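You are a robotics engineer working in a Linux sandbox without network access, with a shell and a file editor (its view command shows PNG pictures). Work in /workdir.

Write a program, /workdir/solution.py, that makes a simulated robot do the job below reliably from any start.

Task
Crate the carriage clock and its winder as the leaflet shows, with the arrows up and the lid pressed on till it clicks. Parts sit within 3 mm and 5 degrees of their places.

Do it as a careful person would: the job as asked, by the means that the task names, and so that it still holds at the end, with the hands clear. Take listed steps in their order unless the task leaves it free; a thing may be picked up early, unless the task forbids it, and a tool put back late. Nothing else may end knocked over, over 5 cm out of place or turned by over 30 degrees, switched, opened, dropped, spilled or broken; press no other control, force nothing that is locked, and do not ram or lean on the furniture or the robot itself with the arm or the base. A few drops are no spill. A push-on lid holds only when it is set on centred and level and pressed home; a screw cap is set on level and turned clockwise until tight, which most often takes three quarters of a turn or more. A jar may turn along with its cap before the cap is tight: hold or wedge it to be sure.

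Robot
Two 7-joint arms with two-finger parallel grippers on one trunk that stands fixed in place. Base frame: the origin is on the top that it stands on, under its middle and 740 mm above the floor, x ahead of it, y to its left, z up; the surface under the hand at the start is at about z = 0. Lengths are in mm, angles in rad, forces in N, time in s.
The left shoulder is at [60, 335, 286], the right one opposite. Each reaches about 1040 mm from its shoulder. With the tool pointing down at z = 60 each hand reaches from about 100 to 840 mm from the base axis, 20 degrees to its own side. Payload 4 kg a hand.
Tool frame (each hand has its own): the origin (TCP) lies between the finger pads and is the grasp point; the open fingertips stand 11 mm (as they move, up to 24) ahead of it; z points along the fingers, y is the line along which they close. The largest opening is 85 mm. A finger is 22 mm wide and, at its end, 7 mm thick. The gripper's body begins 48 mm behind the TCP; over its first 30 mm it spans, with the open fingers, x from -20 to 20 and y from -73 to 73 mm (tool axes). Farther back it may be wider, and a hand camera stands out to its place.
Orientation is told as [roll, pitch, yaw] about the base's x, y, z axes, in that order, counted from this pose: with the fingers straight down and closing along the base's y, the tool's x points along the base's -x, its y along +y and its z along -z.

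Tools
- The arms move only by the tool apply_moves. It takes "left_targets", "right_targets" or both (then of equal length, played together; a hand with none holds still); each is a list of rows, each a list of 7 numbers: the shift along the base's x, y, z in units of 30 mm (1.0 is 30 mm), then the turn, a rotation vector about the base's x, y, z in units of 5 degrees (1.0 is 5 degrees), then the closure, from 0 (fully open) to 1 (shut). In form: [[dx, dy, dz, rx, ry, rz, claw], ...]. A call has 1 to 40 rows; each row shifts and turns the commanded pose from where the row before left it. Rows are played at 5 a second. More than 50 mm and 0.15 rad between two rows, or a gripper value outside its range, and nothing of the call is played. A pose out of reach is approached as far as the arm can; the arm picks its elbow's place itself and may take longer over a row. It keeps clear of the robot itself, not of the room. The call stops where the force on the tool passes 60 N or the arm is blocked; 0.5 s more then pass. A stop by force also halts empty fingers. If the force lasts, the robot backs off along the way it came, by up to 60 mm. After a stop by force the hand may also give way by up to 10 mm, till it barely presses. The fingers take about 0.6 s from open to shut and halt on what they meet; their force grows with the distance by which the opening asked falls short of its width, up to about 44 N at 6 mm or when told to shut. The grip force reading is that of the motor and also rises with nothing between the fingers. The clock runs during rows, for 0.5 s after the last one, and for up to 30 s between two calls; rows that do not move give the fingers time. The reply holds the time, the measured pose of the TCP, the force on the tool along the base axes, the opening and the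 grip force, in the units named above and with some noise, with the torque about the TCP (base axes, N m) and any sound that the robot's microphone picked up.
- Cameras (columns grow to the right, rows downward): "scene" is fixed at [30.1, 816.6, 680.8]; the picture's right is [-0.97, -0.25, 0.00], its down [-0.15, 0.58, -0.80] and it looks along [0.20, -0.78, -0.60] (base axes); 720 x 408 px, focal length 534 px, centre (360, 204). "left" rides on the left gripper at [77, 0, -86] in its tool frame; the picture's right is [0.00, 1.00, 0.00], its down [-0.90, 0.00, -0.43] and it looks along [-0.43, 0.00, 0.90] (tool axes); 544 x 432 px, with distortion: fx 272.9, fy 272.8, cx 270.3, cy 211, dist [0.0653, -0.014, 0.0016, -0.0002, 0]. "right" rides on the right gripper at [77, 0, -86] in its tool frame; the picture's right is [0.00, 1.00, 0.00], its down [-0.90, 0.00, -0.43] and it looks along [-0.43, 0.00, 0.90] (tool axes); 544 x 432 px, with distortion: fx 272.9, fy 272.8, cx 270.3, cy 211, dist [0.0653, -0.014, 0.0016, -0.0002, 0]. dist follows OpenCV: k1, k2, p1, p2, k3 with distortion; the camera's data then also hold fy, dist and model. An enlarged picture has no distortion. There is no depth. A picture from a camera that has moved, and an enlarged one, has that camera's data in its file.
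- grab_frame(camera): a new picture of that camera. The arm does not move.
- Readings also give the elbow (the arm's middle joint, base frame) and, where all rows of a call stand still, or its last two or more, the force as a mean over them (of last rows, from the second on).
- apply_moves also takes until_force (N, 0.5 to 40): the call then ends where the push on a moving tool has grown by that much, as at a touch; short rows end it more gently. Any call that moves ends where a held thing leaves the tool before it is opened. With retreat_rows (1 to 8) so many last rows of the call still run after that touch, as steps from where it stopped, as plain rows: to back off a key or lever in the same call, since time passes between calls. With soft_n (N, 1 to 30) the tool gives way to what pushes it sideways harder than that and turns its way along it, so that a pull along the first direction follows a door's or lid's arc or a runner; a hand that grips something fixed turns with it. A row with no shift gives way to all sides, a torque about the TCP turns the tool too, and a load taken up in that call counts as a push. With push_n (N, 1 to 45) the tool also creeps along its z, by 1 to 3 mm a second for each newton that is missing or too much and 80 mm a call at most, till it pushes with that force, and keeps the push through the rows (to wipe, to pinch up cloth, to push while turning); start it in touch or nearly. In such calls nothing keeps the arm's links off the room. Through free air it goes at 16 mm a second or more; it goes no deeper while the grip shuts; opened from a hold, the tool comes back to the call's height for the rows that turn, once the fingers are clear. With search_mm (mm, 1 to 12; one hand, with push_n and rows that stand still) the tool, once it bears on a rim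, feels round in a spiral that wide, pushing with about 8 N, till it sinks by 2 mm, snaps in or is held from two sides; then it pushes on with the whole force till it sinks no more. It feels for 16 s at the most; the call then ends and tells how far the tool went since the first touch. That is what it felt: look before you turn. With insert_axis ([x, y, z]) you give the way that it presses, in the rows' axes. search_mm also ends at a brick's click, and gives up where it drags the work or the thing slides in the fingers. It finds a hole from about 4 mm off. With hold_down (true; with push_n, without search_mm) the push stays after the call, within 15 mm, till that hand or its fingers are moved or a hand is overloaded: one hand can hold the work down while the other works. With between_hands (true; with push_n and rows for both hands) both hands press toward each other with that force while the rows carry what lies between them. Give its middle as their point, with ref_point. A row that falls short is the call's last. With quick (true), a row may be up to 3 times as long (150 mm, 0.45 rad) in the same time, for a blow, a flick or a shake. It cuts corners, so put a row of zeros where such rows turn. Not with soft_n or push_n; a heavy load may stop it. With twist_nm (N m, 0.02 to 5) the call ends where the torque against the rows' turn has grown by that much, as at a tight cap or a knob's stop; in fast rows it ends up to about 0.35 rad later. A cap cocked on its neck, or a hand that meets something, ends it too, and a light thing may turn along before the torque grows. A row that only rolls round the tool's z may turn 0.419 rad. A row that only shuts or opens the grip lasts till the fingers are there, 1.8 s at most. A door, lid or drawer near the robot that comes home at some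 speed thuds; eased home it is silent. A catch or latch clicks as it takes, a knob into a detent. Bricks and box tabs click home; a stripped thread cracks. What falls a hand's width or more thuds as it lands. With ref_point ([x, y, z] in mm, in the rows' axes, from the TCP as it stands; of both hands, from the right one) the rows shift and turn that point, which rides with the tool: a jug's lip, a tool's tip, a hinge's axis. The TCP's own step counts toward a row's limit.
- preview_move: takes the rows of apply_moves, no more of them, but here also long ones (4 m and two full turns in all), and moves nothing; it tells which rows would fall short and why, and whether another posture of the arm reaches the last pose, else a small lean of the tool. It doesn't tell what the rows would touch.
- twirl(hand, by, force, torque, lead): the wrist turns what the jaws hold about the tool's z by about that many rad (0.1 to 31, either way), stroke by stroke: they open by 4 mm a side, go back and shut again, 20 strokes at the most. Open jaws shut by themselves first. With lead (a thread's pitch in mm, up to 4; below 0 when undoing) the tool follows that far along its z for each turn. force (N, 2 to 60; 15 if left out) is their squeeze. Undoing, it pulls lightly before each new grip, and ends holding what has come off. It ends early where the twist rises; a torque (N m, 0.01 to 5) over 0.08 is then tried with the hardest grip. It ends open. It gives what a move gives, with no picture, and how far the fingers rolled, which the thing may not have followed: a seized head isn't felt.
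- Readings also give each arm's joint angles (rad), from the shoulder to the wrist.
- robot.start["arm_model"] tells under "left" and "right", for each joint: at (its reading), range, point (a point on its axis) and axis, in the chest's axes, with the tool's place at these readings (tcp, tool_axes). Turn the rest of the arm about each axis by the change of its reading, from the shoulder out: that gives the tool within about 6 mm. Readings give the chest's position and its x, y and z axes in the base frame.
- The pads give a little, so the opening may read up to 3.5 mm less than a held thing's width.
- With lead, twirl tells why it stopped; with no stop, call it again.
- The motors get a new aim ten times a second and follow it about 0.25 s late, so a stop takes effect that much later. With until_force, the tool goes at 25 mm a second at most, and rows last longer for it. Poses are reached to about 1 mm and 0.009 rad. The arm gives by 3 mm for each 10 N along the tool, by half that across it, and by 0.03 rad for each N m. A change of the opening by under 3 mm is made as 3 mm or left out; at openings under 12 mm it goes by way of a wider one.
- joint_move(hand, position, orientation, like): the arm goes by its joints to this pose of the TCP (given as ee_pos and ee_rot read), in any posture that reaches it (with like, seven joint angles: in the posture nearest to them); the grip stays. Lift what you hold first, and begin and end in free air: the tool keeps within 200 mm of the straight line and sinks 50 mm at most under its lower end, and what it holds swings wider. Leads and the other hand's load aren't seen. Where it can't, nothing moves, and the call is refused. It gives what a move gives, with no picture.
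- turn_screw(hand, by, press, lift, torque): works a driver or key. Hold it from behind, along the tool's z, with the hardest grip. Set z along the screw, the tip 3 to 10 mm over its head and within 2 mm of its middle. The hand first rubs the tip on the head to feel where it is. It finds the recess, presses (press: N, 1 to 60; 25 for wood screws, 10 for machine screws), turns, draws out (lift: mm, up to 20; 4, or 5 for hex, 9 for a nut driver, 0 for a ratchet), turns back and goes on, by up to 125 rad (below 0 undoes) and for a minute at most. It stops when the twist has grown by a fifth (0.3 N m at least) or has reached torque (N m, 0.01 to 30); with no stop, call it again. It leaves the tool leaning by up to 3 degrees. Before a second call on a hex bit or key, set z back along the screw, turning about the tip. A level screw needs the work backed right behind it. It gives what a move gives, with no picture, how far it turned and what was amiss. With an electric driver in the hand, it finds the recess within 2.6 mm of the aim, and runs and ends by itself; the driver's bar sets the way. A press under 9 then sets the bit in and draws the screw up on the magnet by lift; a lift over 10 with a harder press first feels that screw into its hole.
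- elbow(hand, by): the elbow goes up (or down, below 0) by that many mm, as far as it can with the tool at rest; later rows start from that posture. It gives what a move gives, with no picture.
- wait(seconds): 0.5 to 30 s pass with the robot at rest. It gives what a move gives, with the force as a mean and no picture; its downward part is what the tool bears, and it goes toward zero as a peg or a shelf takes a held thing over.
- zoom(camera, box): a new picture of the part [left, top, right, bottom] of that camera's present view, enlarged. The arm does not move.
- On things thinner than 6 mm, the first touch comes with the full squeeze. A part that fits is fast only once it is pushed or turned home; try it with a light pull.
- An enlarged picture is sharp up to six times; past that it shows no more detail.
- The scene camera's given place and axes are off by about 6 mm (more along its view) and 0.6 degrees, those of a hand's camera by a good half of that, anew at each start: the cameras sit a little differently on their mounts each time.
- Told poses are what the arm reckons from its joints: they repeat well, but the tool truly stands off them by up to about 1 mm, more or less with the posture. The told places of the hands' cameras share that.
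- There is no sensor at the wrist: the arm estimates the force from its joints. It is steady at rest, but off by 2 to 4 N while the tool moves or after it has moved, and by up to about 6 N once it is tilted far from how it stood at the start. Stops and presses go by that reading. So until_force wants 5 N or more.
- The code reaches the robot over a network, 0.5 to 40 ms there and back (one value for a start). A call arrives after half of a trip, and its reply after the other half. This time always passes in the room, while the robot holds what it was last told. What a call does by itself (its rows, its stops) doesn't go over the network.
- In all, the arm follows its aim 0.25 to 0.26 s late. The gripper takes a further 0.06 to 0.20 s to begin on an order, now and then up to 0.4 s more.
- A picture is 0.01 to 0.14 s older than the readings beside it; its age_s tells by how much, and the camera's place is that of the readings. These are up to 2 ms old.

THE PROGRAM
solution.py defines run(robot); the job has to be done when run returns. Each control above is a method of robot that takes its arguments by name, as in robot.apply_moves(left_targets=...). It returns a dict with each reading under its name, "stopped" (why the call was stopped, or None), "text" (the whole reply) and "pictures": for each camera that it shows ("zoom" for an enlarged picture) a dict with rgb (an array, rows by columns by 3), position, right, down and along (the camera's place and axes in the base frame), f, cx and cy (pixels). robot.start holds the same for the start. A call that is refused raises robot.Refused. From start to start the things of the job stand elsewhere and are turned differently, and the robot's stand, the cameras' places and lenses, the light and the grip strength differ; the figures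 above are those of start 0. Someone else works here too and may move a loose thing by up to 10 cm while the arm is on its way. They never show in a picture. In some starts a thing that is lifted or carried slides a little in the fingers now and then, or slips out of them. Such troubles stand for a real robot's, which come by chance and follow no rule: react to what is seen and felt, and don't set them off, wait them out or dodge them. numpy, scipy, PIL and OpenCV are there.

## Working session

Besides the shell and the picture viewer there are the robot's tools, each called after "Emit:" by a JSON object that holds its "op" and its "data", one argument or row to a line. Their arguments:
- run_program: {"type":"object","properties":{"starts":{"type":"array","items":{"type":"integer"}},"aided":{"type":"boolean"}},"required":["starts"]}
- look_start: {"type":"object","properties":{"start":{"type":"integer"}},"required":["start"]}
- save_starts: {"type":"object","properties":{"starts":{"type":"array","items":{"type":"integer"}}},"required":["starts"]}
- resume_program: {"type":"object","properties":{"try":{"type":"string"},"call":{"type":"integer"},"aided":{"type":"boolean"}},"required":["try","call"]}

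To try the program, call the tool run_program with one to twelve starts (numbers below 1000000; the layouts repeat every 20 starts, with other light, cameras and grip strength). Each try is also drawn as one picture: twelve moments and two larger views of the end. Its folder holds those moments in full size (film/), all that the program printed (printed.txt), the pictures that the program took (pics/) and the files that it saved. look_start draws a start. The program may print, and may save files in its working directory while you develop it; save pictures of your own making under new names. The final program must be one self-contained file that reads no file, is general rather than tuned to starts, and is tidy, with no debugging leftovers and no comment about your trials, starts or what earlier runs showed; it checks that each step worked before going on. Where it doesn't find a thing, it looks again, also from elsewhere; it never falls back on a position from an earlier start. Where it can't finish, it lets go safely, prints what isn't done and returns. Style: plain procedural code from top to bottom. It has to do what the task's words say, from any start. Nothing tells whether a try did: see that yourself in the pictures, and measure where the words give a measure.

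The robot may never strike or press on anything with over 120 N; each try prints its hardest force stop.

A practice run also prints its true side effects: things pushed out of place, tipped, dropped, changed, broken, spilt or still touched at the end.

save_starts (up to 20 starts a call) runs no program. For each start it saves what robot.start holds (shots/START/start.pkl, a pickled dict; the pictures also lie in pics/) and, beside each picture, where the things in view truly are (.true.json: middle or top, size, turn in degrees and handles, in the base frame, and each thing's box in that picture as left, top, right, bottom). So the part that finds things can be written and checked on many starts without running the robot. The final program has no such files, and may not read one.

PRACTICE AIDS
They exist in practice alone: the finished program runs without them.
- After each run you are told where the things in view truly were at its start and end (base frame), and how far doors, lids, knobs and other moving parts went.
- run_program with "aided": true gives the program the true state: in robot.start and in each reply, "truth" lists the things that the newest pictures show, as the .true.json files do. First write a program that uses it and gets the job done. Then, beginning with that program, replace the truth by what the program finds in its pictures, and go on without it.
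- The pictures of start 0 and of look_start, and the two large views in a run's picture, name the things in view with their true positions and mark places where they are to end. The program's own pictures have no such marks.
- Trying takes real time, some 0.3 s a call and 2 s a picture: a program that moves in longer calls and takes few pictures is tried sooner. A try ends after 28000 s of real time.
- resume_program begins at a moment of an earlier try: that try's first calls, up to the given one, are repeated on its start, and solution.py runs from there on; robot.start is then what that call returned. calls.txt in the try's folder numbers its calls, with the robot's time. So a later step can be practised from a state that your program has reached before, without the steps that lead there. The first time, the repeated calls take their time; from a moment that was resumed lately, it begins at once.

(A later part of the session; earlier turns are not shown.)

```bash
cd /workdir; sed -n 420,850p /tmp/core.py
```

```text
def other(hand):
    return 'left' if hand == 'right' else 'right'


def arm_boxes(hand):
    """An arm as it stands, for the other one to keep clear of."""
    points = forward(hand, state[hand]['joints'][None])[1][0]
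    return np.vstack([placed(pose(), [box(point, (110, 110, 110)) for point in points]),
                      moved(state[hand]['at'][None], hand_boxes(hand))[0]])


def hand_boxes(hand):
    """The hand with what it holds, in the tool frame."""
    arm = state[hand]
    boxes = gripper(arm['opening'])
    if arm['load']:
        boxes = np.vstack([boxes, placed(arm['grip'], shape_of(arm['load'])['hull'])])
    return boxes


def note(reply):
    """Keeps the readings of a reply."""
    for hand in HANDS:
        arm, axes = state[hand], Rotation.from_euler('xyz', reply[hand + '_ee_rot']).as_matrix() @ DOWN
        arm.update(at=pose(reply[hand + '_ee_pos'], axes), opening=reply[hand + '_opening'],
                   force=np.array(reply[hand + '_contact_force']), joints=np.array(reply[hand + '_joint angles']))
        if arm['load']:
            state['parts'][arm['load']] = arm['at'] @ arm['grip']
    return reply


def play(robot, hand, steps, **options):
    """Plays steps, each a shift and a rotation vector, with the fingers as they were last set."""
    rows = [np.r_[shift / 30, np.degrees(rotation) / 5, state[hand]['closure']].tolist() for shift, rotation in steps]
    return note(robot.apply_moves(**{hand + '_targets': rows}, **options))


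def shift_hand(robot, hand, target, step=25, **options):
    """A straight move by what a hand lacks to a pose, in rows of at most step mm."""
    shift, rotation = difference(state[hand]['at'], target)
    count = min(int(max(np.linalg.norm(shift) / step, np.linalg.norm(rotation) / 0.1)) + 1, 40)
    return play(robot, hand, [(shift / count, rotation / count)] * count, **options)


def steer(robot, hand, target, tip=(0, 0, 0)):
    """Brings a hand to a pose, and a point that it carries closely so.

    The joints ignore very small orders, so each correction ends with a short way down.
    """
    if max(apart(state[hand]['at'], target)) > 5:
        shift_hand(robot, hand, target, step=10)
    for gain in (1, 0.8, 0.6, 0.6):
        shift, rotation = difference(state[hand]['at'], target)
        miss = carry(target, tip) - carry(state[hand]['at'], tip)
        if np.linalg.norm(miss * (1, 1, 0.3)) < 0.3 and np.linalg.norm(rotation) < 0.005:
            break
        correction = (gain * shift.clip(-8, 8) + 4 * Z, gain * rotation.clip(-0.08, 0.08))
        play(robot, hand, [correction, STILL, (-4 * Z, 0 * Z)])


def set_fingers(robot, hand, opening):
    closure = float(np.clip(1 - opening / STROKE, 0, 1))
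    if closure != state[hand]['closure']:
        state[hand]['closure'] = closure
        play(robot, hand, [STILL])


def sweep(hand, start, end):
    """Tool poses and arm points along a move by the joints; None if the robot would take another way."""
    count = int(np.abs(end - start).max() / 0.03) + 2
    tools, points = forward(hand, np.linspace(start, end, count))
    places = tools[:, :3, 3]
    along = unit(places[-1] - places[0])
    astray = (places - places[0]) - np.outer(np.clip((places - places[0]) @ along, 0, None), along)
    if np.linalg.norm(astray, axis=1).max() > 160 or places[:, 2].min() < min(places[0, 2], places[-1, 2]) - 35:
        return None
    return tools, points


def waypoints(hand, ends):
    """Two tool poses, followed by some above them and some at random between them and a tucked arm."""
    start, chance = state[hand]['joints'], state['chance']
    mixed = start + chance.uniform(-0.4, 1.4, (200, 1)).clip(0, 1) * (posture(hand, ends)[0][1] - start)
    mixed[::3, 6] += chance.normal(0, 0.7, len(mixed[::3]))
    mixed[120:, 1:6] += chance.uniform(0.2, 1, (80, 1)) * (TUCKED - mixed[120:])[:, 1:6]
    stops = forward(hand, mixed)[0]
    stops[::4, :3, :3] = turn(-0.3 * Y) @ stops[::4, :3, :3]
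    stops[:120, :3, 3] += chance.normal((-25, 0, 50), 55, (120, 3))
    return np.concatenate([ends, *(raised(ends, height) for height in (30, 60, 100, 150)), stops])


def route(hand, end, world, margin):
    """Poses by way of which the joints take a hand to the end, clear of the world; None if none are found.

    Near an end that lies closer to something than the margin, the gap has only to grow with the distance.
    """
    arm, boxes = state[hand], hand_boxes(hand)
    ends = np.array([arm['at'], end])
    stops = waypoints(hand, ends)
    joints, spare = posture(hand, stops)
    joints[0], spare[0] = arm['joints'], 1
    modelled, links = forward(hand, joints[:2])
    gaps = np.minimum(clearance(ends, boxes, world), clearance(modelled, boxes, world))
    tight = np.array([gaps, arm_gaps(hand, links, world)]) - 1.5

    def clear(tools, points):
        away = np.linalg.norm(tools[:, None, :3, 3] - ends[:, :3, 3], axis=2)
        needed = np.min(tight[:, None] + np.maximum(away - 10, 0) / 15, axis=2).clip(None, margin)
        return (clearance(tools, boxes, world) >= needed[0]) & (arm_gaps(hand, points, world) >= needed[1])

    usable = (spare > 0.05) & clear(stops, forward(hand, joints)[1])
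    legs = np.abs(joints - joints[:, None]).max(2)
    costs = np.where(usable & usable[:, None], legs + 0.4, np.inf)
    checked = set()
    while len(checked) < 500:
        lengths, previous = dijkstra(costs, indices=1, return_predecessors=True)
        if np.isinf(lengths[0]):
            break
        path = [0]
        while path[-1] != 1:
            path.append(previous[path[-1]])
        for a, b in itertools.pairwise(path):
            if (a, b) not in checked:
                checked.add((a, b))
                leg = sweep(hand, joints[a], joints[b])
                if leg is None or not clear(*leg).all():
                    costs[a, b] = costs[b, a] = np.inf
                    costs += 0.015 * legs ** 2      # the more ways are barred, the shorter the legs to try
                    break
        else:
            return stops[path[1:]]
    return None


def surroundings(hand):
    """What a hand and its load have to keep clear of."""
    return np.vstack([obstacles([state[hand]['load']]), arm_boxes(other(hand))])


def travel(robot, hand, target):
    """Takes a hand to a pose through free air. Returns whether it got there with what it holds."""
    arm = state[hand]
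    if max(apart(arm['at'], target)) < 2:
        return True
    for margin in (15, 7):
        corners = route(hand, target, surroundings(hand), margin)
        if corners is not None:
            break
    else:
        return False
    for corner in corners:
        try:
            reply = note(robot.joint_move(
                hand=hand, position=corner[:3, 3].tolist(), like=posture(hand, corner[None])[0][0].tolist(),
                orientation=Rotation.from_matrix(corner[:3, :3] @ DOWN).as_euler('xyz').tolist()))
        except robot.Refused:
            return False
        if reply['stopped']:
            return False
    return True


def feasible(hand, tools, gap):
    """Those of some tool poses at which hand and arm stand free, with the joint travel to each."""
    world = obstacles([state[hand]['load']])
    tools = tools[arm_fits(hand, tools, world)]
    tools = tools[clearance(tools, hand_boxes(hand), world) > gap] if len(tools) else tools
    return tools, np.abs(posture(hand, tools)[0] - state[hand]['joints']).max(1) if len(tools) else np.zeros(0)


def park(robot, hand):
    """Swings an arm out to its own side, as far as the room allows."""
    roll = np.clip(state[hand]['joints'][6], -2.7, 2.7)
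    tools = forward(hand, TUCKED + [(-heading, 0, 0, 0, 0, 0, roll) for heading in (1.2, 0.9, 0.6, 0.3, 0)])[0]
    return any(travel(robot, hand, tool) for tool in feasible(hand, tools, 20)[0])


def take_turn(robot, hand):
    """Gets the other arm out of a hand's way."""
    if state['busy'] != hand and park(robot, other(hand)):
        state['busy'] = hand


def draw_back(robot):
    """Brings both hands out from under the shelf, low enough to pass below its edge."""
    for hand, arm in ((hand, state[hand]) for hand in HANDS):
        place = arm['at'][:3, 3]
        if place[0] > 290:
            for x in (place[0], 270):
                shift_hand(robot, hand, pose((x, place[1], 225), arm['at'][:3, :3]), step=35)


# ---------------------------------------------------------------- measuring poses by their edges

def reach_of(eye, rays, boxes):
    """How many of its own lengths each ray from the eye goes before it enters a box."""
    axes = boxes[:, 6:].reshape(-1, 3, 3)
    origin = np.einsum('bj,bjk->bk', eye - boxes[:, :3], axes)
    rays = (rays @ axes.transpose(1, 0, 2).reshape(3, -1)).reshape(len(rays), len(boxes), 3) + 1e-9
    low, high = ((side * boxes[:, 3:6] - origin) / rays for side in SIDES)
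    enters, leaves = np.minimum(low, high).max(2), np.maximum(low, high).min(2)
    return np.where((0 < enters) & (enters < leaves), enters, 1e9).min(1)


def project(view, points):
    """The pixels of points, and their depths."""
    local = carry(inverse(view['at']), points)
    return view['f'] * local[..., :2] / np.maximum(local[..., 2:], 1) + view['centre'], local[..., 2]


def in_picture(view, pixels, border=4):
    return ((pixels > border) & (pixels < np.array(view['rgb'].shape[1::-1]) - 1 - border)).all(-1)


def has_tint(colours, tint, *lustre):
    """Whether colours lie in the ranges of a tint; their brightness counts only if it is given."""
    red, green, blue = np.moveaxis(np.log(colours + 4), -1, 0)
    measures = (red - green, blue - green, *lustre)
    return np.all([(low < measure) & (measure < high) for measure, (low, high) in zip(measures, tint)], axis=0)


def seen_edges(view, shape, frame, blockers):
    """The points of a shape's edges that a view shows, and the edges' directions, with the shape on their left."""
    edges, eye = shape['lying' if 'lying' in shape and abs(frame[2, 2]) < 0.3 else 'edges'], view['at'][:3, 3]
    points, radius = carry(frame, edges[:, :3]), edges[:, 9:]
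    one, two = edges[:, 3:6] @ frame[:3, :3].T, edges[:, 6:9] @ frame[:3, :3].T
    along, sight = np.cross(one, two), unit(eye - points)
    facing = np.array([(sight * normal).sum(1) for normal in (one, two)])
    crease = facing.min(0) > 0
    along *= np.sign((np.cross(along, sight) * (one + two)).sum(1, keepdims=True))
    outward = unit(np.cross(along, sight))
    keep = np.where(crease, (facing.min(0) > 0.12) & (radius[:, 0] < 2.5), facing.max(0) > 0.05)
    keep &= in_picture(view, project(view, points)[0])
    own = placed(frame, np.array(shape['solids'])[:, :6])
    keep[keep] = reach_of(eye, (points + 0.3 * (one + two))[keep] - eye, np.vstack([own, blockers])) > 1
    points += radius * (np.where(crease[:, None], unit(one + two), outward) - one - two)
    return points[keep], along[keep]


def displaced(pivot, change):
    """The motion by a shift and a rotation vector, both given in the pivot's frame."""
    return pivot @ pose(change[:3], turn(change[3:])) @ inverse(pivot)


def edge_profiles(view, points, along, pivot, step, count, tint):
    """Across each edge point: the picture's contrast in steps of so many pixels, and how motions move the point."""
    pixels, depth = project(view, points)
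    tangent = unit(project(view, points + along)[0] - pixels)
    normal = tangent[:, ::-1] * (1, -1)
    image = cv2.GaussianBlur(view['rgb'], (0, 0), max(0.6 * step, 0.7))
    line = pixels[:, None] + normal[:, None] * step * np.arange(-count - 1, count + 2)[:, None]
    colours = np.mean([cv2.remap(image, (line + tangent[:, None] * slide).astype(np.float32), None, cv2.INTER_LINEAR,
                                 borderMode=cv2.BORDER_REPLICATE) for slide in (-3, -1.5, 0, 1.5, 3)], axis=0)
    contrast = np.linalg.norm(colours[:, 2:] - colours[:, :-2], axis=2) / (colours.mean((1, 2))[:, None] + 30)
    if tint is WOOD:        # its edges are faint against the crate, so those of other colours are played down
        contrast *= 0.2 + 0.8 * cv2.blur(has_tint(colours[:, 2:], tint).astype(np.float32), (3, 1), anchor=(0, 0))
    rays = np.c_[normal, -(normal * (pixels - view['centre'])).sum(1) / view['f']] * view['f'] / depth[:, None]
    rays = rays @ view['at'][:3, :3].T @ pivot[:3, :3]
    return contrast, np.c_[rays, np.cross(carry(inverse(pivot), points), rays)] / step


def hunt(contrast, slopes, centre):
    """The change, in units of the expected spread, that lays most edge points on contrast."""
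    chance, count = np.random.default_rng(0), contrast.shape[1] // 2
    strength = (contrast / (contrast + 0.15)).astype(np.float32)
    best, scatter = np.zeros(6), np.eye(6)
    for blur in (2.0, 1.2, 0.8, 0.5):
        soft = np.pad(cv2.GaussianBlur(strength, (9, 1), blur), ((0, 0), (1, 1)))
        tries = np.vstack([best, chance.multivariate_normal(best, scatter, 1500)])
        columns = np.clip(np.rint(tries @ slopes.T).astype(int) + count + 1, 0, 2 * count + 2)
        score = soft[np.arange(len(soft)), columns].mean(1) - 0.002 * ((tries + centre) ** 2).sum(1)
        order = np.argsort(-score)
        best, scatter = tries[order[0]], 0.7 * np.cov(tries[order[:40]].T) + 0.02 * scatter
    return best


def nearest_edges(contrast):
    """For each profile, how many steps away its best edge lies, and how clear that is (0 to 1)."""
    count, rows = contrast.shape[1] // 2, np.arange(len(contrast))
    inner = contrast[:, 1:-1]
    peaks = inner * (inner >= contrast[:, :-2]) * (inner > contrast[:, 2:])
    best = np.argmax(peaks * np.exp(-np.linspace(-1.5, 1.5, 2 * count - 1) ** 2), axis=1)
    before, peak, after = (contrast[rows, best + k] for k in range(3))
    offset = best + 1 - count + np.clip(0.5 * (after - before) / (2 * peak - before - after + 1e-9), -0.5, 0.5)
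    return offset, np.clip((peaks[rows, best] - 0.03) / 0.09, 0, 1)


def fit(views, shape, frame, spread, blockers, pivot=None, roam=True):
    """Fits a shape's pose to the edges in some views; unless it may roam, to the nearest edges.

    spread tells how far off the given pose may be, along and about the pivot's axes (mm, degrees).
    Returns the pose, the share of its edge points that the views confirm, and their number.
    """
    pivot = pose(frame[:3, 3]) if pivot is None else pivot
    spread = np.r_[spread[:3], np.radians(spread[3:])]
    change = np.zeros(6)
    for share in (1, 0.4) * roam + (0, 0, 0):
        motion, found = displaced(pivot, change * spread), []
        for view in views:
            points, along = seen_edges(view, shape, motion @ frame, np.vstack([blockers, view['hand']]))
            if len(points) > 3:
                scale = view['f'] / project(view, points)[1].mean()
                reach = 2.5 * scale * (spread[:3].max() + spread[3:].max() * np.linalg.norm(shape['size']) / 4)
                step = max(share * reach / 30, 0.15 * scale, 0.7)
                contrast, slopes = edge_profiles(view, points, along, motion @ pivot, step, 30 if share else 7,
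                                                 shape.get('tint'))
                found.append((contrast, slopes * spread))
        if not found:
            return frame, 0, 0
        contrast, slopes = (np.vstack(column) for column in zip(*found))
        if share:
            change += share * hunt(contrast, share * slopes, change / share if share == 1 else np.zeros(6))
            continue
        offset, clearness = nearest_edges(contrast)
        update = np.zeros(6)
        for width in (3, 1.5, 1):
            weight = clearness / (1 + ((offset - slopes @ update) / width) ** 2) * min(30 / len(offset), 0.5)
            update = np.linalg.solve(slopes.T * weight @ slopes + np.eye(6), slopes.T * weight @ offset - change)
        change += update
    support = np.mean(np.minimum(2 * clearness, 1) * (np.abs(offset - slopes @ update) < 2.5))
    return displaced(pivot, change * spread) @ frame, support, len(offset)


# ---------------------------------------------------------------- finding things

def clues(view, tint, blockers):
    """A reduced copy of a view with maps of its edges by direction, of a tint, and of the blockers' depths."""
    scale = min((view['at'][2, 3] - 20) / view['f'], 1)
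    rgb = cv2.GaussianBlur(cv2.resize(view['rgb'], None, fx=scale, fy=scale, interpolation=cv2.INTER_AREA), (0, 0), 0.7)
    small = dict(view, rgb=rgb, f=view['f'] * scale, centre=(view['centre'] + 0.5) * scale - 0.5)
    down, across = np.gradient(rgb, axis=(0, 1)) / (cv2.blur(rgb.mean(2), (5, 5))[..., None] + 30)
    slopes = [np.linalg.norm(np.cos(a) * down - np.sin(a) * across, axis=2) for a in np.arange(8) * np.pi / 8]
    contrast = np.maximum(slopes - np.roll(slopes, 4, 0) * 1.5, 0)
    small['edges'] = (contrast / (contrast + 0.06)).astype(np.float32)
    lustre = rgb.mean(2) / (cv2.morphologyEx(cv2.medianBlur(rgb.mean(2), 5), cv2.MORPH_OPEN, np.ones((91, 91))) + 10)
    tinted = cv2.morphologyEx(has_tint(rgb, tint, lustre).astype(np.uint8), cv2.MORPH_OPEN, np.ones((2, 2)))
    small['tinted'] = cv2.morphologyEx(tinted, cv2.MORPH_CLOSE, np.ones((41, 41)))
    if tint is WHITE:       # the gaps that are filled may be shadows, but not things of another hue
        small['tinted'] &= has_tint(rgb, tint)
    rays = rays_of(small, np.mgrid[:rgb.shape[1]:4, :rgb.shape[0]:4].T + 1.5)
    depth = reach_of(view['at'][:3, 3], rays.reshape(-1, 3), np.vstack([blockers, view['hand']]))
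    small['depth'] = cv2.erode(depth.reshape(rays.shape[:2]), np.ones((3, 3)))
    return small


def rays_of(view, pixels):
    """The directions in which some pixels look, each of depth one."""
    return np.insert((pixels - view['centre']) / view['f'], 2, 1, axis=-1) @ view['at'][:3, :3].T


def likeness(views, shape, frames, blur):
    """How much better than chance the views show a shape's edges and tint at each of some poses."""
    edges = shape['edges'][np.random.default_rng(0).permutation(len(shape['edges']))[:90]].astype(np.float32)
    total = np.zeros(len(frames))
    for view in views:
        local = (inverse(view['at']) @ frames).astype(np.float32)
        points, one, two = (local[:, :3, :3] @ edges[:, k:k + 3].T for k in (0, 3, 6))
        points += local[:, :3, 3:]
        facing = np.minimum((points * one).sum(1), (points * two).sum(1)) < 0
        along = local[:, :3, :3] @ np.cross(edges[:, 3:6], edges[:, 6:9]).T
        along = along[:, :2] * points[:, 2:] - points[:, :2] * along[:, 2:]
        direction = np.rint(np.arctan2(along[:, 1], along[:, 0]) * 8 / np.pi).astype(int) % 8
        patch = np.ones((2 * int(blur) + 1,) * 2)
        strength = np.array([cv2.GaussianBlur(cv2.dilate(layer, patch), (0, 0), blur) for layer in view['edges']])
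        for spots, weight in ((points, 1), (0.8 * points + 0.2 * local[:, :3, 3:], 0.5)):
            pixels = view['f'] * spots[:, :2] / np.maximum(spots[:, 2:], 1) + view['centre'][:, None] + 0.5
            column, row = (np.clip(pixels[:, k], 0, view['rgb'].shape[1 - k] - 1).astype(int) for k in (0, 1))
            seen = facing & (np.abs(pixels - np.stack([column, row], 1)).max(1) < 1) & (spots[:, 2] > 50)
            seen &= spots[:, 2] < view['depth'][row // 4, column // 4]
            values = strength[direction, row, column] - 0.3 if weight == 1 else view['tinted'][row, column] - 0.6
            total += weight * (values * seen).sum(1) / np.maximum(facing.sum(1), 1)
    return total


def resting(shape, frames):
    """Poses shifted up or down so that the shape rests on the bench, the mat or the crate base."""
    share = np.mgrid[-1:1:9j, -1:1:9j, -1:1:9j].reshape(3, -1).T
    share = share[(np.abs(share) == 1).sum(1) > 1] * shape['size'] / 2
    points, floor, frames = frames[:, :3] @ np.insert(share, 3, 1, 1).T, MAT, frames.copy()
    if state['crate'] is not None:
        x, y, _ = carry(inverse(state['crate']), points.transpose(2, 0, 1)).T
        floor = np.max([(z + h) * (np.abs(x - a) < u) * (np.abs(y - b) < v) for a, b, z, u, v, h in GROUND], axis=0)
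    frames[:, 2, 3] += (floor - points[:, 2]).max(1)
    return frames


def scatter_over(views, shape, rest, chance):
    """Poses of a shape, lying in a given way, wherever the views show its tint."""
    frames = [np.zeros((0, 4, 4))]
    for view in views:
        pixels = np.argwhere(view['tinted'])[:, ::-1]
        rays, eye = rays_of(view, pixels), view['at'][:3, 3]
        rays = rays[(rays[:, 2] < -0.3) & (eye[2] + view['depth'][tuple(pixels.T[::-1] // 4)] * rays[:, 2] < 45)]
        if len(rays) > 30:
            rays = chance.choice(rays, min(2 * len(rays), 9000))
            seeds = np.tile(rest, (len(rays), 1, 1))
            seeds[:, :3, :3] = turn(np.outer(chance.uniform(0, 2 * np.pi, len(rays)), Z)) @ rest[:3, :3]
            seeds[:, :3, 3] = eye + rays * (MAT + 0.7 * np.abs(rest[2, :3]) @ shape['size'] - eye[2]) / rays[:, 2:]
            frames.append(resting(shape, seeds))
    return np.concatenate(frames)


def search(views, shape, blockers):
    """The likeliest pose of a loose thing in some views, and a score: from about 0.25 on it is likely true."""
    chance, small = np.random.default_rng(0), [clues(view, shape['tint'], blockers) for view in views]
    shape, found = shape | shape.get('plain', {}), []
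    for rest in shape['rests']:
        frames = scatter_over(small, shape, rest, chance)
        if not len(frames):
            return pose(), 0
        for blur, kept, jitter in ((4, 60, 1), (2.5, 30, 0.6), (1.5, 15, 0.3), (1, 5, 0.15), (0.7, 1, 0)):
            best = frames[np.argsort(-likeness(small, shape, frames, blur))[:kept]]
            frames = np.repeat(best, 1200 // kept, 0)
            wobble = turn(jitter * chance.normal(0, (0.06, 0.06, 0.13), (len(frames), 3)))
            frames[:, :3, :3] = wobble @ frames[:, :3, :3]
            frames[:, :2, 3] += jitter * chance.normal(0, 6, (len(frames), 2))
            frames = np.concatenate([best, resting(shape, frames)])
        frame, support, count = fit(views, shape, best[0], (3, 3, 2, 2, 2, 2), blockers)
        found.append((support, likeness(small, shape, frame[None], 0.7)[0] / len(views), count, frame))
    support, score, count, frame = max(found, key=lambda entry: entry[0] + entry[1])
    frame[2, 3] += np.clip(resting(shape, frame[None])[0, 2, 3] - frame[2, 3] - 0.5, 0, 2)
    return frame, (score + max(support - 0.6, 0) * min(count / 300, 1)) * (support > shape.get('proof', 0.6))


# ---------------------------------------------------------------- looking

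# Spots that the camera aims at to cover the board and the bench round it, in the crate's frame.
SURVEY = [(-290, 20), (-60, -110), (290, -60), (0, 90), (-460, 60), (-330, 190), (-260, -160), (440, 0), (160, -160)]
CONFIRMED = 0.68        # a part counts as seen if the pictures confirm this share of its edges
```

```bash
cd /workdir; sed -n 850,1215p /tmp/core.py
```

```text
def view_from(picture):
    """A picture with its camera's pose, focal length and centre."""
    return dict(rgb=picture['rgb'].astype(np.float32), f=picture['f'], centre=np.array([picture['cx'], picture['cy']]),
                at=pose(picture['position'], np.c_[picture['right'], picture['down'], picture['along']]))


def look(robot, hand, points=None):
    """A picture by a hand's camera, enlarged round some points if any are given."""
    arm = state[hand]
    size = np.array(arm['lens']['rgb'].shape[1::-1])
    low, high = np.zeros(2), size
    if points is not None:
        pixels = project(dict(arm['lens'], at=arm['at'] @ arm['mount']), points)[0].clip(0, size)
        extent = size * np.clip(((np.ptp(pixels, axis=0) + 30) / size).max(), 1 / 6, 1)
        low = np.clip((pixels.min(0) + pixels.max(0) - extent) / 2, 0, size - extent)
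        high = low + extent
    picture = robot.zoom(camera=hand, box=np.r_[low, high].astype(int).tolist())['pictures']['zoom']
    fingers = moved(arm['at'][None], gripper(arm['opening'])[1:])[0]
    return dict(view_from(picture), at=arm['at'] @ arm['mount'], hand=fingers)


def finger_marks(half):
    """The edges of the open finger pads and of the pale strips beside them, in the tool frame."""
    lines = [((11, 1.45, -25), (11, 1.45, 4), X, -Y, 0, 10), ((11, 6.5, -25), (11, 6.5, -4), X, Y, 0, 8),
             ((11, 2, -26.5), (11, 5.5, -26.5), X, -Z, 0, 5), ((-11, 0, -24), (-11, 0, 3), -X, -Y, 0, 10),
             ((-5, 0, 11), (5, 0, 11), Z, -Y, 0, 5), ((11, 1, 11), (11, 5.5, 11), X, Z, 5, 5)]
    edges = np.array([[*(point + half * Y), *one, *two, radius] for start, end, one, two, radius, count in lines
                      for point in np.linspace(start, end, count)])
    mirrored = edges * ([1, -1, 1] * 3 + [1])
    return dict(size=(22, 100, 38), solids=[(0, 0, -300, 1, 1, 1, 0)], edges=np.vstack([edges, mirrored]))


def calibrate(robot, hand):
    """Finds how a hand's camera sits on its mount, from where it sees the open fingers. Returns whether it did."""
    arm = state[hand]
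    pads = carry(arm['at'], [(11, 55, -28), (11, -55, -28), (-11, 0, -28), (11, 0, 11)])
    view = dict(look(robot, hand, pads), hand=NOTHING)
    fits = [fit([view], finger_marks(arm['opening'] / 2), pose(offset * view['at'][:3, 2]) @ arm['at'],
                (3.5, 3.5, 3.5, 0.25, 0.25, 0.25), NOTHING, view['at']) for offset in (0, -4, 4, -8, 8, -12, 12)]
    tool, support, _ = max(fits, key=lambda result: result[1])
    if support > 0.85:
        arm['mount'] = inverse(tool) @ view['at']
    return support > 0.85


def corners_of(name, frame=None, margin=0):
    """The corners of a part's bounding box, lower and upper ones in turn."""
    size = np.array(shape_of(name)['size']) / 2 + margin
    return carry(state['parts'][name] if frame is None else frame, list(itertools.product(*zip(-size, size))))


def lies_flat(name, frame):
    """Whether a part lies so low that the fingers get hold of it only with their tips on the ground."""
    return np.ptp(corners_of(name, frame)[:, 2]) < 18


def settled(name, frame):
    """A measured pose, laid level on the ground if the part lies flat: the cameras hardly show its tilt then."""
    if not lies_flat(name, frame):
        return frame
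    ground = resting(shape_of(name), levelled(frame)[None])[0, 2, 3]
    return raised(levelled(frame), np.clip(ground - frame[2, 3], -3, 3))


def go_and_see(robot, points, distance, toward=Z, without=()):
    """Takes a camera to a plain view of some points, from a given side if it can. Returns the hand, or None."""
    middle, blockers, options = points.mean(0), things(without), []
    for hand in HANDS:
        tools = np.array([spin(yaw) @ spin(pitch, Y) @ pose(axes=DOWN)
                          for yaw in range(0, 360, 15) for pitch in (35, 20, 0, -15, -30)])
        cameras = tools @ state[hand]['mount']
        sights = cameras[:, :3, :3] @ unit(np.array([0, -0.25, 1]))
        tools[:, :3, 3] = middle - distance * sights - cameras[:, :3, 3]
        for tool, way in zip(*feasible(hand, tools, 20)):
            eye = (tool @ state[hand]['mount'])[:3, 3]
            hidden = np.mean(reach_of(eye, points - eye, blockers) < 0.97)
            astray = np.linalg.norm(unit(eye - middle) - toward)
            options.append((0.6 * way + 4 * astray + 3 * hidden + (hand != state['busy']), hand, tool))
    for _, hand, tool in sorted(options, key=lambda option: option[0])[:6]:
        take_turn(robot, hand)
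        if travel(robot, hand, tool):
            return hand
    return None


def find_crate(robot):
    """Looks for the crate base, measures it from close by and enters the racked parts. Returns whether it did."""
    shape = shape_of('base')
    for y in (0, -300, 300, -550, 550, -150, 150):
        hand = go_and_see(robot, np.array([(300.0, y, DECK)]), 430)
        frame, score = search([look(robot, hand)], shape, ROBOT) if hand else (None, 0)
        if score > 0.4:
            set_crate(frame)
            hand = go_and_see(robot, corners_of('base')[1::2], 260, without=['base'])
            if hand:
                view = look(robot, hand, corners_of('base', margin=10))
                frame, support, _ = fit([view], shape, state['parts']['base'], (4, 4, 0.7, 0.15, 0.15, 1.5), NOTHING)
                if support > 0.7:
                    set_crate(frame)
                    return True
            state.update(crate=None, parts={})
    return False


def set_crate(base):
    """Enters the crate's frame, and with it the racks in which the job board keeps its parts."""
    crate = pose((*base[:2, 3], 0)) @ spin(yaw_of(base) % 180 - 180)
    state.update(crate=crate, leaflet=placed(crate @ LEAFLET, [box((0, 0, 0), (600, 12, 300))]))
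    state['parts'] = {name: crate @ rack for name, (*_, rack) in PARTS.items() if rack is not None}
    state['parts']['base'] = crate @ PARTS['base'][1]


def find_leaflet(views):
    """Narrows the room kept for the leaflet down to where the views show it."""
    shape, small = KINDS['leaflet'], [clues(view, GREY, NOTHING) for view in views]
    shifts = np.array([pose((x, y, 0)) for x in range(-160, 160, 4) for y in range(-12, 13, 4)])
    frames = state['crate'] @ shifts @ LEAFLET
    best = frames[np.argmax(likeness(small, shape, frames, 2))]
    frame, support, _ = fit(views, shape, best, (4, 4, 1, 1, 0.2, 1), NOTHING)
    if support > 0.5:
        state['leaflet'] = placed(frame, [box((0, 0, 0), (430, 12, 300))])


def survey(robot, names, around=None, doubted=()):
    """Looks over the bench, nearest places first, till some loose things have been seen. Returns the views.

    What is seen near a doubted place counts for less.
    """
    spots = [carry(state['crate'], (x, y, 30)) for x, y in SURVEY]
    if around is not None:
        spots = [np.r_[around[:2], 30]] + sorted(spots, key=lambda spot: np.linalg.norm(spot - around))
    best, views = dict.fromkeys(names, 0.15), []
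    for name in names:
        state['parts'].pop(name, None)
    while spots and min(best.values()) < 0.4:
        hand = go_and_see(robot, spots.pop(0)[None], 400)
        if hand is None:
            continue
        views.append(look(robot, hand))
        for name in [name for name in names if best[name] < 0.4]:
            frame, score = search(views[-1:], shape_of(name), things([name]))
            score /= 1 + sum(np.linalg.norm(frame[:3, 3] - place) < 120 for place in doubted)
            if score > best[name]:
                best[name], state['parts'][name] = score, frame
                if score < 0.4:
                    spots.insert(0, frame[:3, 3])
    return views


def refit(views, name, spread, pivot=None, shape=None, doubt=0.02):
    """Corrects a part's pose from some views, by a long way only on better evidence. Returns whether they show it."""
    best, start, most = CONFIRMED, state['parts'][name], 25
    for rank, wide in enumerate((0, 1, 2, 3.5)):
        if best < 0.98 - (doubt + 0.02) * rank:
            scope = wide * np.array(spread) if wide else [0.6] * 6
            frame, support, count = fit(views, shape or shape_of(name), start, scope, things([name]), pivot, wide > 0)
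            most = max(most, count)
            merit = support * min(1.25 * count / most, 1) - doubt * rank      # a pose that hides edges proves less
            if merit > best:
                best, state['parts'][name] = merit, frame
    return best > CONFIRMED


def faces(view, frame, normal):
    """How squarely a view looks at that side of a pose which has a given normal."""
    return unit(view['at'][:3, 3] - frame[:3, 3]) @ frame[:3, :3] @ normal


def dial_vote(views, frame):
    """From -1 to 1: how well the views bear out that the clock's back is of brass and its dial is not."""
    vote = 0
    for view, side in itertools.product(views, SIDES):
        spots = [(x, 16.3 * side, z) for x in (-15, -5, 5, 15) for z in (-12, -2, 8, 18)]
        pixels = project(view, carry(frame, spots))[0]
        if faces(view, frame, side * Y) > 0.3 and in_picture(view, pixels).all():
            vote += side * (2 * has_tint(view['rgb'][tuple(pixels.astype(int).T[::-1])], BRASS).mean() - 1)
    return np.clip(vote, -1, 1)


def evidence(views, mark, frame, blockers, needed):
    """By how much the views that face a mark on a part's top or bottom confirm more of it than is needed."""
    facing = [view for view in views if faces(view, frame, np.sign(mark['solids'][0][2]) * Z) > 0.45]
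    _, support, count = fit(facing, mark, frame, (0.4, 0.4, 0.4, 0.3, 0.3, 0.3), blockers)
    return (support - needed) * min(count / 40, 1)


def right_way_round(views, name, frame):
    """Of the poses in which a part looks nearly alike, the one that the views show; None if they leave doubt."""
    shape, blockers, found = shape_of(name), things([name]), []
    if 'hollow' in shape:
        frame = max((frame, frame @ OVER), key=lambda side: evidence(views, shape['hollow'], side, blockers, 0.35))
    if 'mark' not in shape or upside_down(frame):
        return frame
    for twin in shape['twins']:
        turned, body, _ = fit(views, shape, frame @ twin, (1.5, 1.5, 1.5, 0.7, 0.7, 0.7), blockers)
        vote = dial_vote(views, turned) if name == 'clock' else 0
        found.append((body + evidence(views, shape['mark'], turned, blockers, 0.55) + 0.3 * vote, turned))
    (second, _), (best, frame) = sorted(found, key=lambda entry: entry[0])[-2:]
    return frame if best > max(0.95, second + 0.08) else None


def inspect(robot, name, loose):
    """Measures a part from two or more sides: a loose one wherever it lies in view, else close to its last pose.

    Returns whether it is now known.
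    """
    shape, frame, views = shape_of(name), state['parts'][name], []
    one, two = unit(frame[:3, :3].T[np.argsort(np.abs(frame[2, :3]) - (0.2, 0, 0.4))[:2]] * (1, 1, 0))
    for side in (one, -one, two, -two) if loose else (two, one - two, -one - two):
        hand = go_and_see(robot, corners_of(name)[1::2], 150 + max(shape['size']), unit(Z + 0.7 * side), [name])
        if hand:
            views.append(look(robot, hand, corners_of(name, margin=25)))
        if len(views) > 1 and not loose:
            seen = refit(views, name, (3, 3, 4, 3, 3, 3))
            state['parts'][name] = settled(name, state['parts'][name])
            return seen
        if len(views) > 1:
            frame, score = search(views, shape, things([name]))
            if score < 0.25:
                return False
            frame = right_way_round(views, name, frame)
            if frame is not None:
                state['parts'][name] = settled(name, frame)
                return True
    return False


def locate(robot, name, loose):
    """Finds a part afresh, beginning where it was. Returns whether it did."""
    if name in state['parts'] and ((not loose and inspect(robot, name, False)) or inspect(robot, name, True)):
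        return True
    around, doubted = state['parts'].get(name, state['crate'])[:3, 3], []
    for _ in range(4):
        survey(robot, [name], around, doubted)
        if name in state['parts']:
            if inspect(robot, name, True):
                return True
            doubted.append(state['parts'][name][:3, 3])
    return False


def begin(robot):
    """Enters the first readings and where the cameras are said to sit."""
    state.clear()
    state.update({hand: dict(load=None, closure=0.0) for hand in HANDS})
    state.update(crate=None, parts={}, busy=None, chance=np.random.default_rng(0))
    note(robot.start)
    for hand in HANDS:
        view = view_from(robot.start['pictures'][hand])
        state[hand].update(lens=view, mount=inverse(state[hand]['at']) @ view['at'])


# ---------------------------------------------------------------- choosing a grasp

@functools.cache
def grasps(kind, askew):
    """Ways to hold a part, grouped by width: the tool's poses in the part's frame and what each costs.

    They are askew by so many degrees; the pads turn the part square to them as they shut.
    """
    shape, groups, found = KINDS[kind], {}, []
    for rank, (axis, width, point) in enumerate(shape['holds']):
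        for angle, flip in itertools.product(range(-180, 180, 15), SIDES):
            ahead = turn(np.radians(angle) * axis) @ np.cross(axis, Y if axis[0] else X)
            axes = np.c_[np.cross(flip * axis, ahead), flip * axis, ahead]
            if 'thin' not in shape or point[0] * axes[0, 0] >= 0:       # the camera has to see a panel's end
                tool = pose(point - ahead * (fingertip(width) - 10), axes)
                groups.setdefault(width, []).append((tool, 0.15 * rank))
    hull = placed(pose(), shape['hull'])
    for width, group in groups.items():
        tools, costs = (np.array(column) for column in zip(*group))
        between_pads = placed(pose(), [box((0, 0, fingertip(width) - 17), (22, width, 34))])
        good = (clearance(tools, gripper(width + 4), hull) > 1) & (clearance(tools, between_pads, hull) < -3)
        found.append((width, tools[good] @ spin(askew, X), costs[good]))
    return found


def slant(tools):
    """How many degrees the fingers point away from straight down."""
    return np.degrees(np.arccos(np.clip(-tools[..., 2, 2], -1, 1)))


def pick_costs(name, hand, picks, width, askew):
    """What it costs a hand to take a part at some tool poses (endless if it can't), and the opening for each."""
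    world, around = obstacles([name]), obstacles([name], floor=False)
    costs, chosen, keep = np.full(len(picks), np.inf), np.zeros(len(picks)), np.ones(len(picks), bool)
    for back, up in ((0, 0), (55, 0), (0, 45)):
        keep[keep] = arm_fits(hand, raised(backed(picks[keep], back), up), world)
    keep[keep] = clearance(picks[keep], gripper(width), world, 2) > 0
    picks, openings = picks[keep], np.minimum(width + np.array([22, 14, 8 + abs(askew) / 2]), STROKE)
    room = np.min([[clearance(backed(picks, back), gripper(opening), around, 8) for opening in openings]
                   for back in (0, 25, 55)], axis=0)
    crowding = np.where(room < 2, np.inf, (8 - room) / 4 + [[0], [0.4], [0.7]])
    joints, margin = posture(hand, picks)
    costs[keep] = (crowding.min(0) + slant(picks) / 25 + 3 * np.maximum(0.5 - margin, 0)
                   + 0.1 * np.abs(joints[:, 6] - state[hand]['joints'][6]) + 0.5 * (hand != state['busy']))
    chosen[keep] = openings[crowding.argmin(0)]
    return costs, chosen


def choices(name, start, goals, steepest=62, askew=0):
    """Ways to take a part from a pose to one of some goals, best first, as (hand, grasp, width, opening, goal)."""
    world, found = obstacles([name]), []
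    depth, short = shape_of(name)['depth'], shape_of(name).get('short', 0)
    reaching = 47 if lies_flat(name, start) else 58
    for (width, tools, costs), hand in itertools.product(grasps(PARTS[name][0], askew), HANDS):
        keep = (slant(start @ tools) < reaching) & (slant(goals[:, None] @ tools) < steepest).any(0)
        tools, costs = tools[keep], costs[keep]
        extra, openings = pick_costs(name, hand, start @ tools, width, askew)
        puts = raised(goals[:, None] @ tools, short)
        keep = np.isfinite(extra) & (slant(puts) < steepest)
        for back, up in ((0, 0), (45, 0), (0, depth - short + 25)):
            keep[keep] = arm_fits(hand, raised(backed(puts[keep], back), up), world)
        for back in (0, 20, 45):
            keep[keep] = clearance(backed(puts[keep], back), gripper(width + 8), world, 2) > 1
        puts, (goal, tool) = puts[keep], np.nonzero(keep)
        joints, margin = posture(hand, puts)
        totals = (costs + extra)[tool] + slant(puts) / 10 + 3 * np.maximum(0.5 - margin, 0)
        totals += 0.1 * np.abs(joints - posture(hand, start @ tools[tool])[0]).max(1)
        totals += 8 * np.maximum(puts[:, 2, 0], 0) * (width < 30)       # the camera would look down on it end on
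        found += [(total, hand, tools[t], width, openings[t], goals[g]) for total, g, t in zip(totals, goal, tool)]
    return [entry[1:] for entry in sorted(found, key=lambda entry: entry[0])]


def free_spots(name, attitude):
    """Poses in which a part could be set down on the roomiest places of the mat."""
    places = carry(state['crate'], [(x, y, 60) for x in range(-380, 400, 20) for y in range(-100, 120, 20)])
    room = distances(places, things([name])).min(1) - np.linalg.norm(shape_of(name)['size'][:2]) / 2
    away = np.linalg.norm(places - state['crate'][:3, 3], axis=1)
    merit, spots = np.where(room > 15, room.clip(0, 45) - 0.03 * away, -np.inf), []
    while len(spots) < 36 and merit.max() > -np.inf:
        place = places[merit.argmax()]
        spots += [pose(place) @ spin(yaw) @ attitude for yaw in range(0, 360, 30)]
        merit[np.linalg.norm(places - place, axis=1) < 150] = -np.inf
    return resting(shape_of(name), np.reshape(spots, (-1, 4, 4)))


def plans(name):
    """Lists of ways to move a part, the most promising list first, each with whether it leads to the part's place.

    The others lead to a better starting point: a free spot with the part upright, or on end if it is upside
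    down, and as a last resort a free spot with the part as it lies.
    """
    shape, here = shape_of(name), state['parts'][name]
    stands = 'thin' not in shape and not lies_flat(name, here)
    # What lies flat goes in from a slanted hand, turned as the arm allows, and is turned right afterwards.
    turns = [spin(yaw) for yaw in range(0, 360, 15)] if lies_flat(name, here) else shape['alike']
    goals = state['crate'] @ PARTS[name][1] @ np.array(turns)
    attitudes = [spin(90 * s, Y) for s in SIDES] if upside_down(here) else UPRIGHT
    onward = np.concatenate([free_spots(name, attitude) for attitude in attitudes]) if stands else goals
    for askew in (0, 12, -12):
        yield choices(name, here, goals, 33 if stands else 62, askew), True
        if stands:
            yield choices(name, here, onward, askew=askew), False
    if 'thin' not in shape:
        spots = free_spots(name, pose(axes=levelled(here)[:3, :3]))
        ways = np.array([len(choices(name, spot, onward)) for spot in spots])
        for least in (ways.max(initial=0) / 3, 0):
            yield choices(name, here, spots[ways > least]), False


# ---------------------------------------------------------------- taking and placing

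ATTEMPTS = 10       # for each part
```

```bash
cd /workdir; sed -n 1215,1533p /tmp/core.py
```

```text
ATTEMPTS = 10       # for each part
PROBES = [spin(angle)[:3, 0] * radius for radius, step in ((0.6, 90), (1.2, 45)) for angle in range(0, 360, step)]


def see_part(robot, hand, name):
    """Corrects the pose of a part that lies before a hand. Returns whether it is seen there."""
    seen = refit([look(robot, hand, corners_of(name, margin=20))], name, (2, 2, 1, 1, 1, 2.5))
    state['parts'][name] = settled(name, state['parts'][name])
    return seen


def see_site(robot, hand, name):
    """The crate's frame as the parts that a part goes into show it to this hand; None if they don't."""
    _, place, mates, _ = PARTS[name]
    shape = {key: np.array([(*carry(PARTS[mate][1], row[:3]), *row[3:])
                            for mate in mates for row in shape_of(mate)[key]]) for key in ('solids', 'edges')}
    mouth = raised(state['crate'] @ place, shape_of(name)['depth'])
    around = corners_of(name, mouth, 12)[::2] + 12 * Z
    whole = np.vstack([corners_of(mate) for mate in mates])
    views = [look(robot, hand, points) for points in (whole, around[:2], around[2:])]
    frame, support, _ = fit(views, dict(shape, size=(60, 60, 60)), state['crate'], (2, 2, 0.7, 0.25, 0.25, 1),
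                            things(mates), pose(around.mean(0)))
    return frame if support > 0.6 else None


def see_load(robot, hand, doubt=0.02):
    """Measures how a part sits in the fingers, and notes if it has left them. Returns whether it is seen there."""
    arm, name = state[hand], state[hand]['load']
    if name is None:
        return False
    shape, spread = shape_of(name), (1.5, 0.7, 2.5, 1, 2, 1)
    if 'soft' not in shape and arm['opening'] < STROKE * (1 - arm['closure']) + 1.5:
        arm['load'] = None
        return False
    views = [look(robot, hand, corners_of(name, margin=10))]
    if 'thin' in shape:     # it is seen edge on, and its lower corner shows only from close by
        ends, spread = corners_of(name)[::2], (2, 0.2, 3.5, 0.2, 2.5, 0.2)
        views.append(look(robot, hand, ends[np.argsort(project(views[0], ends)[0][:, 1])[:2]]))
    if 'soft' in shape:     # it shrinks toward the middle of the fingers
        shrink = np.abs(arm['grip'][1, :3]).round() * (1 - arm['opening'] / arm['width'])
        solids = np.array(shape['solids'])
        solids[:, :6] -= np.c_[(solids[:, :3] - inverse(arm['grip'])[:3, 3]) * shrink, solids[:, 3:6] * shrink]
        shape = shape | model(shape['size'], solids)
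    seen = refit(views, name, spread, arm['at'], shape, doubt)
    arm['grip'] = inverse(arm['at']) @ state['parts'][name]
    if 'soft' in shape and not seen:    # foam gives way to the fingers, so only the camera can tell
        arm['load'] = None
    return seen


def squeeze(robot, hand, name):
    """Shuts the fingers on a part, lightly if they span a block of foam, which would buckle."""
    arm, frame = state[hand], state['parts'][name]
    set_fingers(robot, hand, max(arm['width'] - (4.5 if 'soft' in shape_of(name) and arm['width'] > 30 else 10), 0))
    arm.update(load=name, grip=inverse(arm['at']) @ frame)


def let_go(robot, hand):
    """Opens the fingers a little and draws them back till they stand clear."""
    arm = state[hand]
    arm['load'] = None
    set_fingers(robot, hand, min(arm['width'] + 8, STROKE))
    tools, world = np.array([backed(arm['at'], back) for back in (45, 60, 75, 0)]), surroundings(hand)
    joints, margin = posture(hand, tools)
    links = forward(hand, joints)[1]
    room = np.minimum(clearance(tools, hand_boxes(hand), world, 10), arm_gaps(hand, links, world) + 5)
    shift_hand(robot, hand, tools[np.argmax(room - (0, 0, 0, 5) - 100 * (margin < 0))], step=12)


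def lower(robot, hand, height, step, force):
    """Lowers what is held till its middle is at a height or it meets something."""
    arm = state[hand]
    shift_hand(robot, hand, raised(arm['at'], height - state['parts'][arm['load']][2, 3]), step=step, until_force=force)


def headroom(hand, tool):
    """How far a hand has to lift its load from a tool pose to get it clear of the things round it."""
    heights, world = (45, 80, 120), surroundings(hand)
    tools = np.array([raised(tool, height) for height in heights])
    return heights[np.argmax(clearance(tools, hand_boxes(hand), world, 2) + 100 * arm_fits(hand, tools, world))]


def pick(robot, name, hand, grasp, width):
    """Takes a part that lies before the open fingers and lifts it. Returns whether it is held."""
    arm, tool = state[hand], state['parts'][name] @ grasp
    arm['width'] = width
    steer(robot, hand, backed(tool, 32))
    if (not see_part(robot, hand, name) or apart(tool, state['parts'][name] @ grasp)[0] > 3
            or shift_hand(robot, hand, tool, step=4, until_force=12)['stopped']):
        shift_hand(robot, hand, backed(tool, 55))
        return False
    rest = state['parts'][name]
    if lies_flat(name, rest):
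        shift_hand(robot, hand, raised(tool, -7), step=1, until_force=5)
    squeeze(robot, hand, name)
    arm['grip'][1] = inverse(grasp)[1]      # the pads centre it and turn it their way
    arm['grip'][:3, :3] = inverse(grasp)[:3, :3]
    if -9 < arm['opening'] - width < 7:
        shift_hand(robot, hand, raised(tool, headroom(hand, tool)), step=8)
        if see_load(robot, hand):
            return True
        if arm['load']:
            lower(robot, hand, rest[2, 3], 4, 8)
    let_go(robot, hand)
    state['parts'][name] = rest
    return False


def bring(robot, hand, frame):
    """Carries what is held to a pose. Returns whether it is there and seen in the fingers."""
    arm = state[hand]
    for _ in range(3):
        there = arm['load'] and travel(robot, hand, frame @ inverse(arm['grip']))
        if see_load(robot, hand) and there:
            return True
    return False


def set_down(robot, hand, name, goal):
    """Sets a part down on a spot, if it is still held, and lets go."""
    arm = state[hand]
    height = headroom(hand, goal @ inverse(arm['grip']))
    if bring(robot, hand, raised(goal, height - 10)):
        steer(robot, hand, raised(goal, height - 21) @ inverse(arm['grip']))
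    if arm['load']:
        lower(robot, hand, goal[2, 3] + 6, 4, 8)
        lower(robot, hand, goal[2, 3] - 2, 1, 8)
    state['parts'][name] = resting(shape_of(name), state['parts'][name][None])[0]
    let_go(robot, hand)


def sinks_to(robot, hand, goal, height, slack):
    """Lowers what is held to a height over its place. Returns whether it is seen there, not caught or tipped."""
    name = state[hand]['load']
    lower(robot, hand, goal[2, 3] + height, 1, 8)
    seen = see_load(robot, hand, 0.06 if 'thin' in shape_of(name) else 0.02)
    return seen and (corners_of(name) - corners_of(name, goal))[::2, 2].max() < height + slack


def slides_in(robot, hand, goal):
    """Lowers what is held into its place in stages. Returns whether it went in."""
    arm, name = state[hand], state[hand]['load']
    depth, short, free = shape_of(name)['depth'], shape_of(name).get('short', 0), arm['force'][2]
    for way in (6, 12) if depth > 6 else (6,):
        if not sinks_to(robot, hand, goal, depth - way, 0.5 + way / 4 + depth / 30) or arm['force'][2] > free + 7:
            return False
    if depth > 12:
        lower(robot, hand, goal[2, 3] + short, 3, 14)
    return state['parts'][name][2, 3] < goal[2, 3] + short + 4 + depth / 20


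def drops_on(robot, hand, goal):
    """Loosens the fingers round the cap, which is too narrow while it is squeezed. Returns whether it drops home."""
    arm, name = state[hand], state[hand]['load']
    lower(robot, hand, goal[2, 3] + shape_of(name)['depth'] - 1.5, 1, 8)
    arm['load'], above = None, state['parts'][name]
    set_fingers(robot, hand, arm['width'] + 4)
    play(robot, hand, [STILL])
    view, state['parts'][name] = look(robot, hand, corners_of(name, margin=20)), goal
    if refit([view], name, (1, 1, 1, 1, 1, 1)) and state['parts'][name][2, 3] < goal[2, 3] + 2.5:
        return True
    state['parts'][name] = above
    refit([view], name, (1, 1, 2.5, 4, 3, 1))
    squeeze(robot, hand, name)
    return False


def clicks_home(robot, hand, goal):
    """Sets the lid on and presses it down. Returns whether it was heard to catch or withstands a light pull."""
    arm = state[hand]
    if not sinks_to(robot, hand, goal, 2, 3.5):
        return False
    free = arm['force'][2]
    for force in (25, 42):
        text = play(robot, hand, [STILL] * 10, push_n=force)['text']
        if any('heard' in line and ('snap' in line or 'click' in line) for line in text.splitlines()):
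            return True
    play(robot, hand, [(Z, 0 * Z)] * 4)
    for _ in range(20):
        if arm['force'][2] < free - 5 or state['parts'][arm['load']][2, 3] > goal[2, 3] + 7:
            break
        play(robot, hand, [(1.5 * Z, 0 * Z)])
    fast = arm['force'][2] < free - 5
    if fast:
        lower(robot, hand, goal[2, 3] - 3, 1, 15)
    return fast


def insert(robot, hand, place):
    """Lines what is held up with its place and puts it in, feeling round if it catches. Returns whether it is in."""
    arm, name = state[hand], state[hand]['load']
    size, depth, cup = shape_of(name)['size'], shape_of(name)['depth'], name == 'foam cap'
    goes_in = {'foam cap': drops_on, 'lid': clicks_home}.get(name, slides_in)
    offset, bias, grip, foot = np.zeros(3), np.zeros(3), arm['grip'], -Z * size[2] / 2
    hover = raised(place, depth + 18)
    if 'thin' in shape_of(name):    # it is measured beside the crate, where it stands out against the mat
        hover = pose(45 * unit((place - state['crate'])[:3, 3] * (1, 1, 0))) @ hover
    for probe in PROBES:
        goal = pose(offset) @ place
        if not bring(robot, hand, hover) or apart(grip, arm['grip'])[1] > (20 if cup else 9):
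            break
        steer(robot, hand, raised(goal, depth + 3 + depth / 20) @ inverse(arm['grip']), carry(arm['grip'], foot))
        if goes_in(robot, hand, goal):
            return True
        lean = state['parts'][name][:3, 2] * (1, 1, 0)
        if np.linalg.norm(lean) * size[0] > 2.5:        # a peg that has caught tips toward its hole, a cup away
            offset = bias = bias + (-0.9 if cup else 0.6) * unit(lean)
        else:
            offset = bias + place[:3, :3] @ probe
        shift_hand(robot, hand, raised(arm['at'], max(hover[2, 3] - state['parts'][name][2, 3], 12)), step=8)
    return False


def pressed_down(robot, hand, name, place):
    """Presses on a panel's top edge with the shut fingertips. Returns whether they find it at its seat."""
    arm, top = state[hand], placed(place, shape_of(name)['hull'])
    set_fingers(robot, hand, 0)
    for force in (8, 20):
        gap = clearance(arm['at'][None], gripper(0), top, 100)[0]
        shift_hand(robot, hand, raised(arm['at'], -gap - 6 - force / 2), step=2, until_force=force)
        gap = clearance(arm['at'][None], gripper(0), top, 100)[0]
        if gap < 2.5:
            break
    shift_hand(robot, hand, raised(arm['at'], 25))
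    return -4 < gap < 2.5


def in_place(name, site):
    """Whether a part sits where the leaflet wants it."""
    goals = site @ PARTS[name][1] @ np.array(shape_of(name)['alike'])
    shift = state['parts'][name][:3, 3] - goals[0, :3, 3]
    angle = min(apart(goal, state['parts'][name])[1] for goal in goals)
    return np.linalg.norm(shift) < 3 and shift[2] < 2 and angle < 4.5


def check(robot, hand, name, site, place):
    """Checks a part that has just been let go in its place. Returns 'placed', 'again' or 'lost'."""
    state['parts'][name] = place
    if 'thin' in shape_of(name):
        return 'placed' if pressed_down(robot, hand, name, place) else 'lost'
    if (see_part(robot, hand, name) and in_place(name, site)) or name == 'lid':      # a lid that has caught is home
        return 'placed'
    if not inspect(robot, name, loose=False):
        return 'lost'
    return 'placed' if in_place(name, site) else 'again'


def move_part(robot, name, skip):
    """One attempt at taking a part to its place or to a better starting point, leaving out some of the best grasps.

    Returns 'placed', 'again' (its pose is known), 'lost' (it has to be looked for) or 'stuck'.
    """
    here = state['parts'][name]
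    options = ((*way, final) for ways, final in plans(name) for way in (ways[skip:] + ways[:skip])[:24:3])
    for hand, grasp, width, opening, goal, final in options:
        take_turn(robot, hand)
        set_fingers(robot, hand, opening)
        hover = raised(goal, shape_of(name)['depth'] + 18)
        site = see_site(robot, hand, name) if final and travel(robot, hand, hover @ grasp) else None
        if (site is not None or not final) and travel(robot, hand, backed(here @ grasp, 55)):
            break
    else:
        return 'stuck'
    if not see_part(robot, hand, name):
        return 'lost'
    if max(apart(here, state['parts'][name])) > 6:
        return 'again'
    here = state['parts'][name]
    if not pick(robot, name, hand, grasp, width):
        return 'lost'
    if final:
        place = site @ inverse(state['crate']) @ goal
        if insert(robot, hand, place):
            let_go(robot, hand)
            return check(robot, hand, name, site, place)
    elif bring(robot, hand, raised(goal, 35)):
        here = goal
    set_down(robot, hand, name, here)
    return 'lost'


def install(robot, name):
    """Puts a part in its place. Returns whether it is there."""
    loose = PARTS[name][3] is None
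    outcome = 'lost' if loose else 'again'
    for attempt in range(ATTEMPTS):
        if outcome in ('lost', 'stuck'):
            if not locate(robot, name, loose):
                return False
            if name != 'lid' and in_place(name, state['crate']):
                return True
        outcome = move_part(robot, name, skip=max(attempt - 2, 0))
        if outcome == 'placed':
            return True
    return False


# ---------------------------------------------------------------- the job

def run(robot):
    begin(robot)
    todo = list(PARTS)[1:]
    try:
        draw_back(robot)
        for hand in HANDS:
            if not calibrate(robot, hand) and park(robot, hand):
                calibrate(robot, hand)
        if find_crate(robot):
            find_leaflet(survey(robot, [name for name in todo if name not in state['parts']]))
            while todo and install(robot, todo[0]):
                todo.pop(0)
    except robot.Refused as refusal:
        print('The robot refused a call:', refusal)
    for hand in HANDS:
        name = state[hand]['load']
        if name:
            set_down(robot, hand, name, resting(shape_of(name), state['parts'][name][None])[0])
        park(robot, hand)
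    print('Not done, not in place: ' + ', '.join(todo) if todo else 'The clock is crated and the lid is on.')
```

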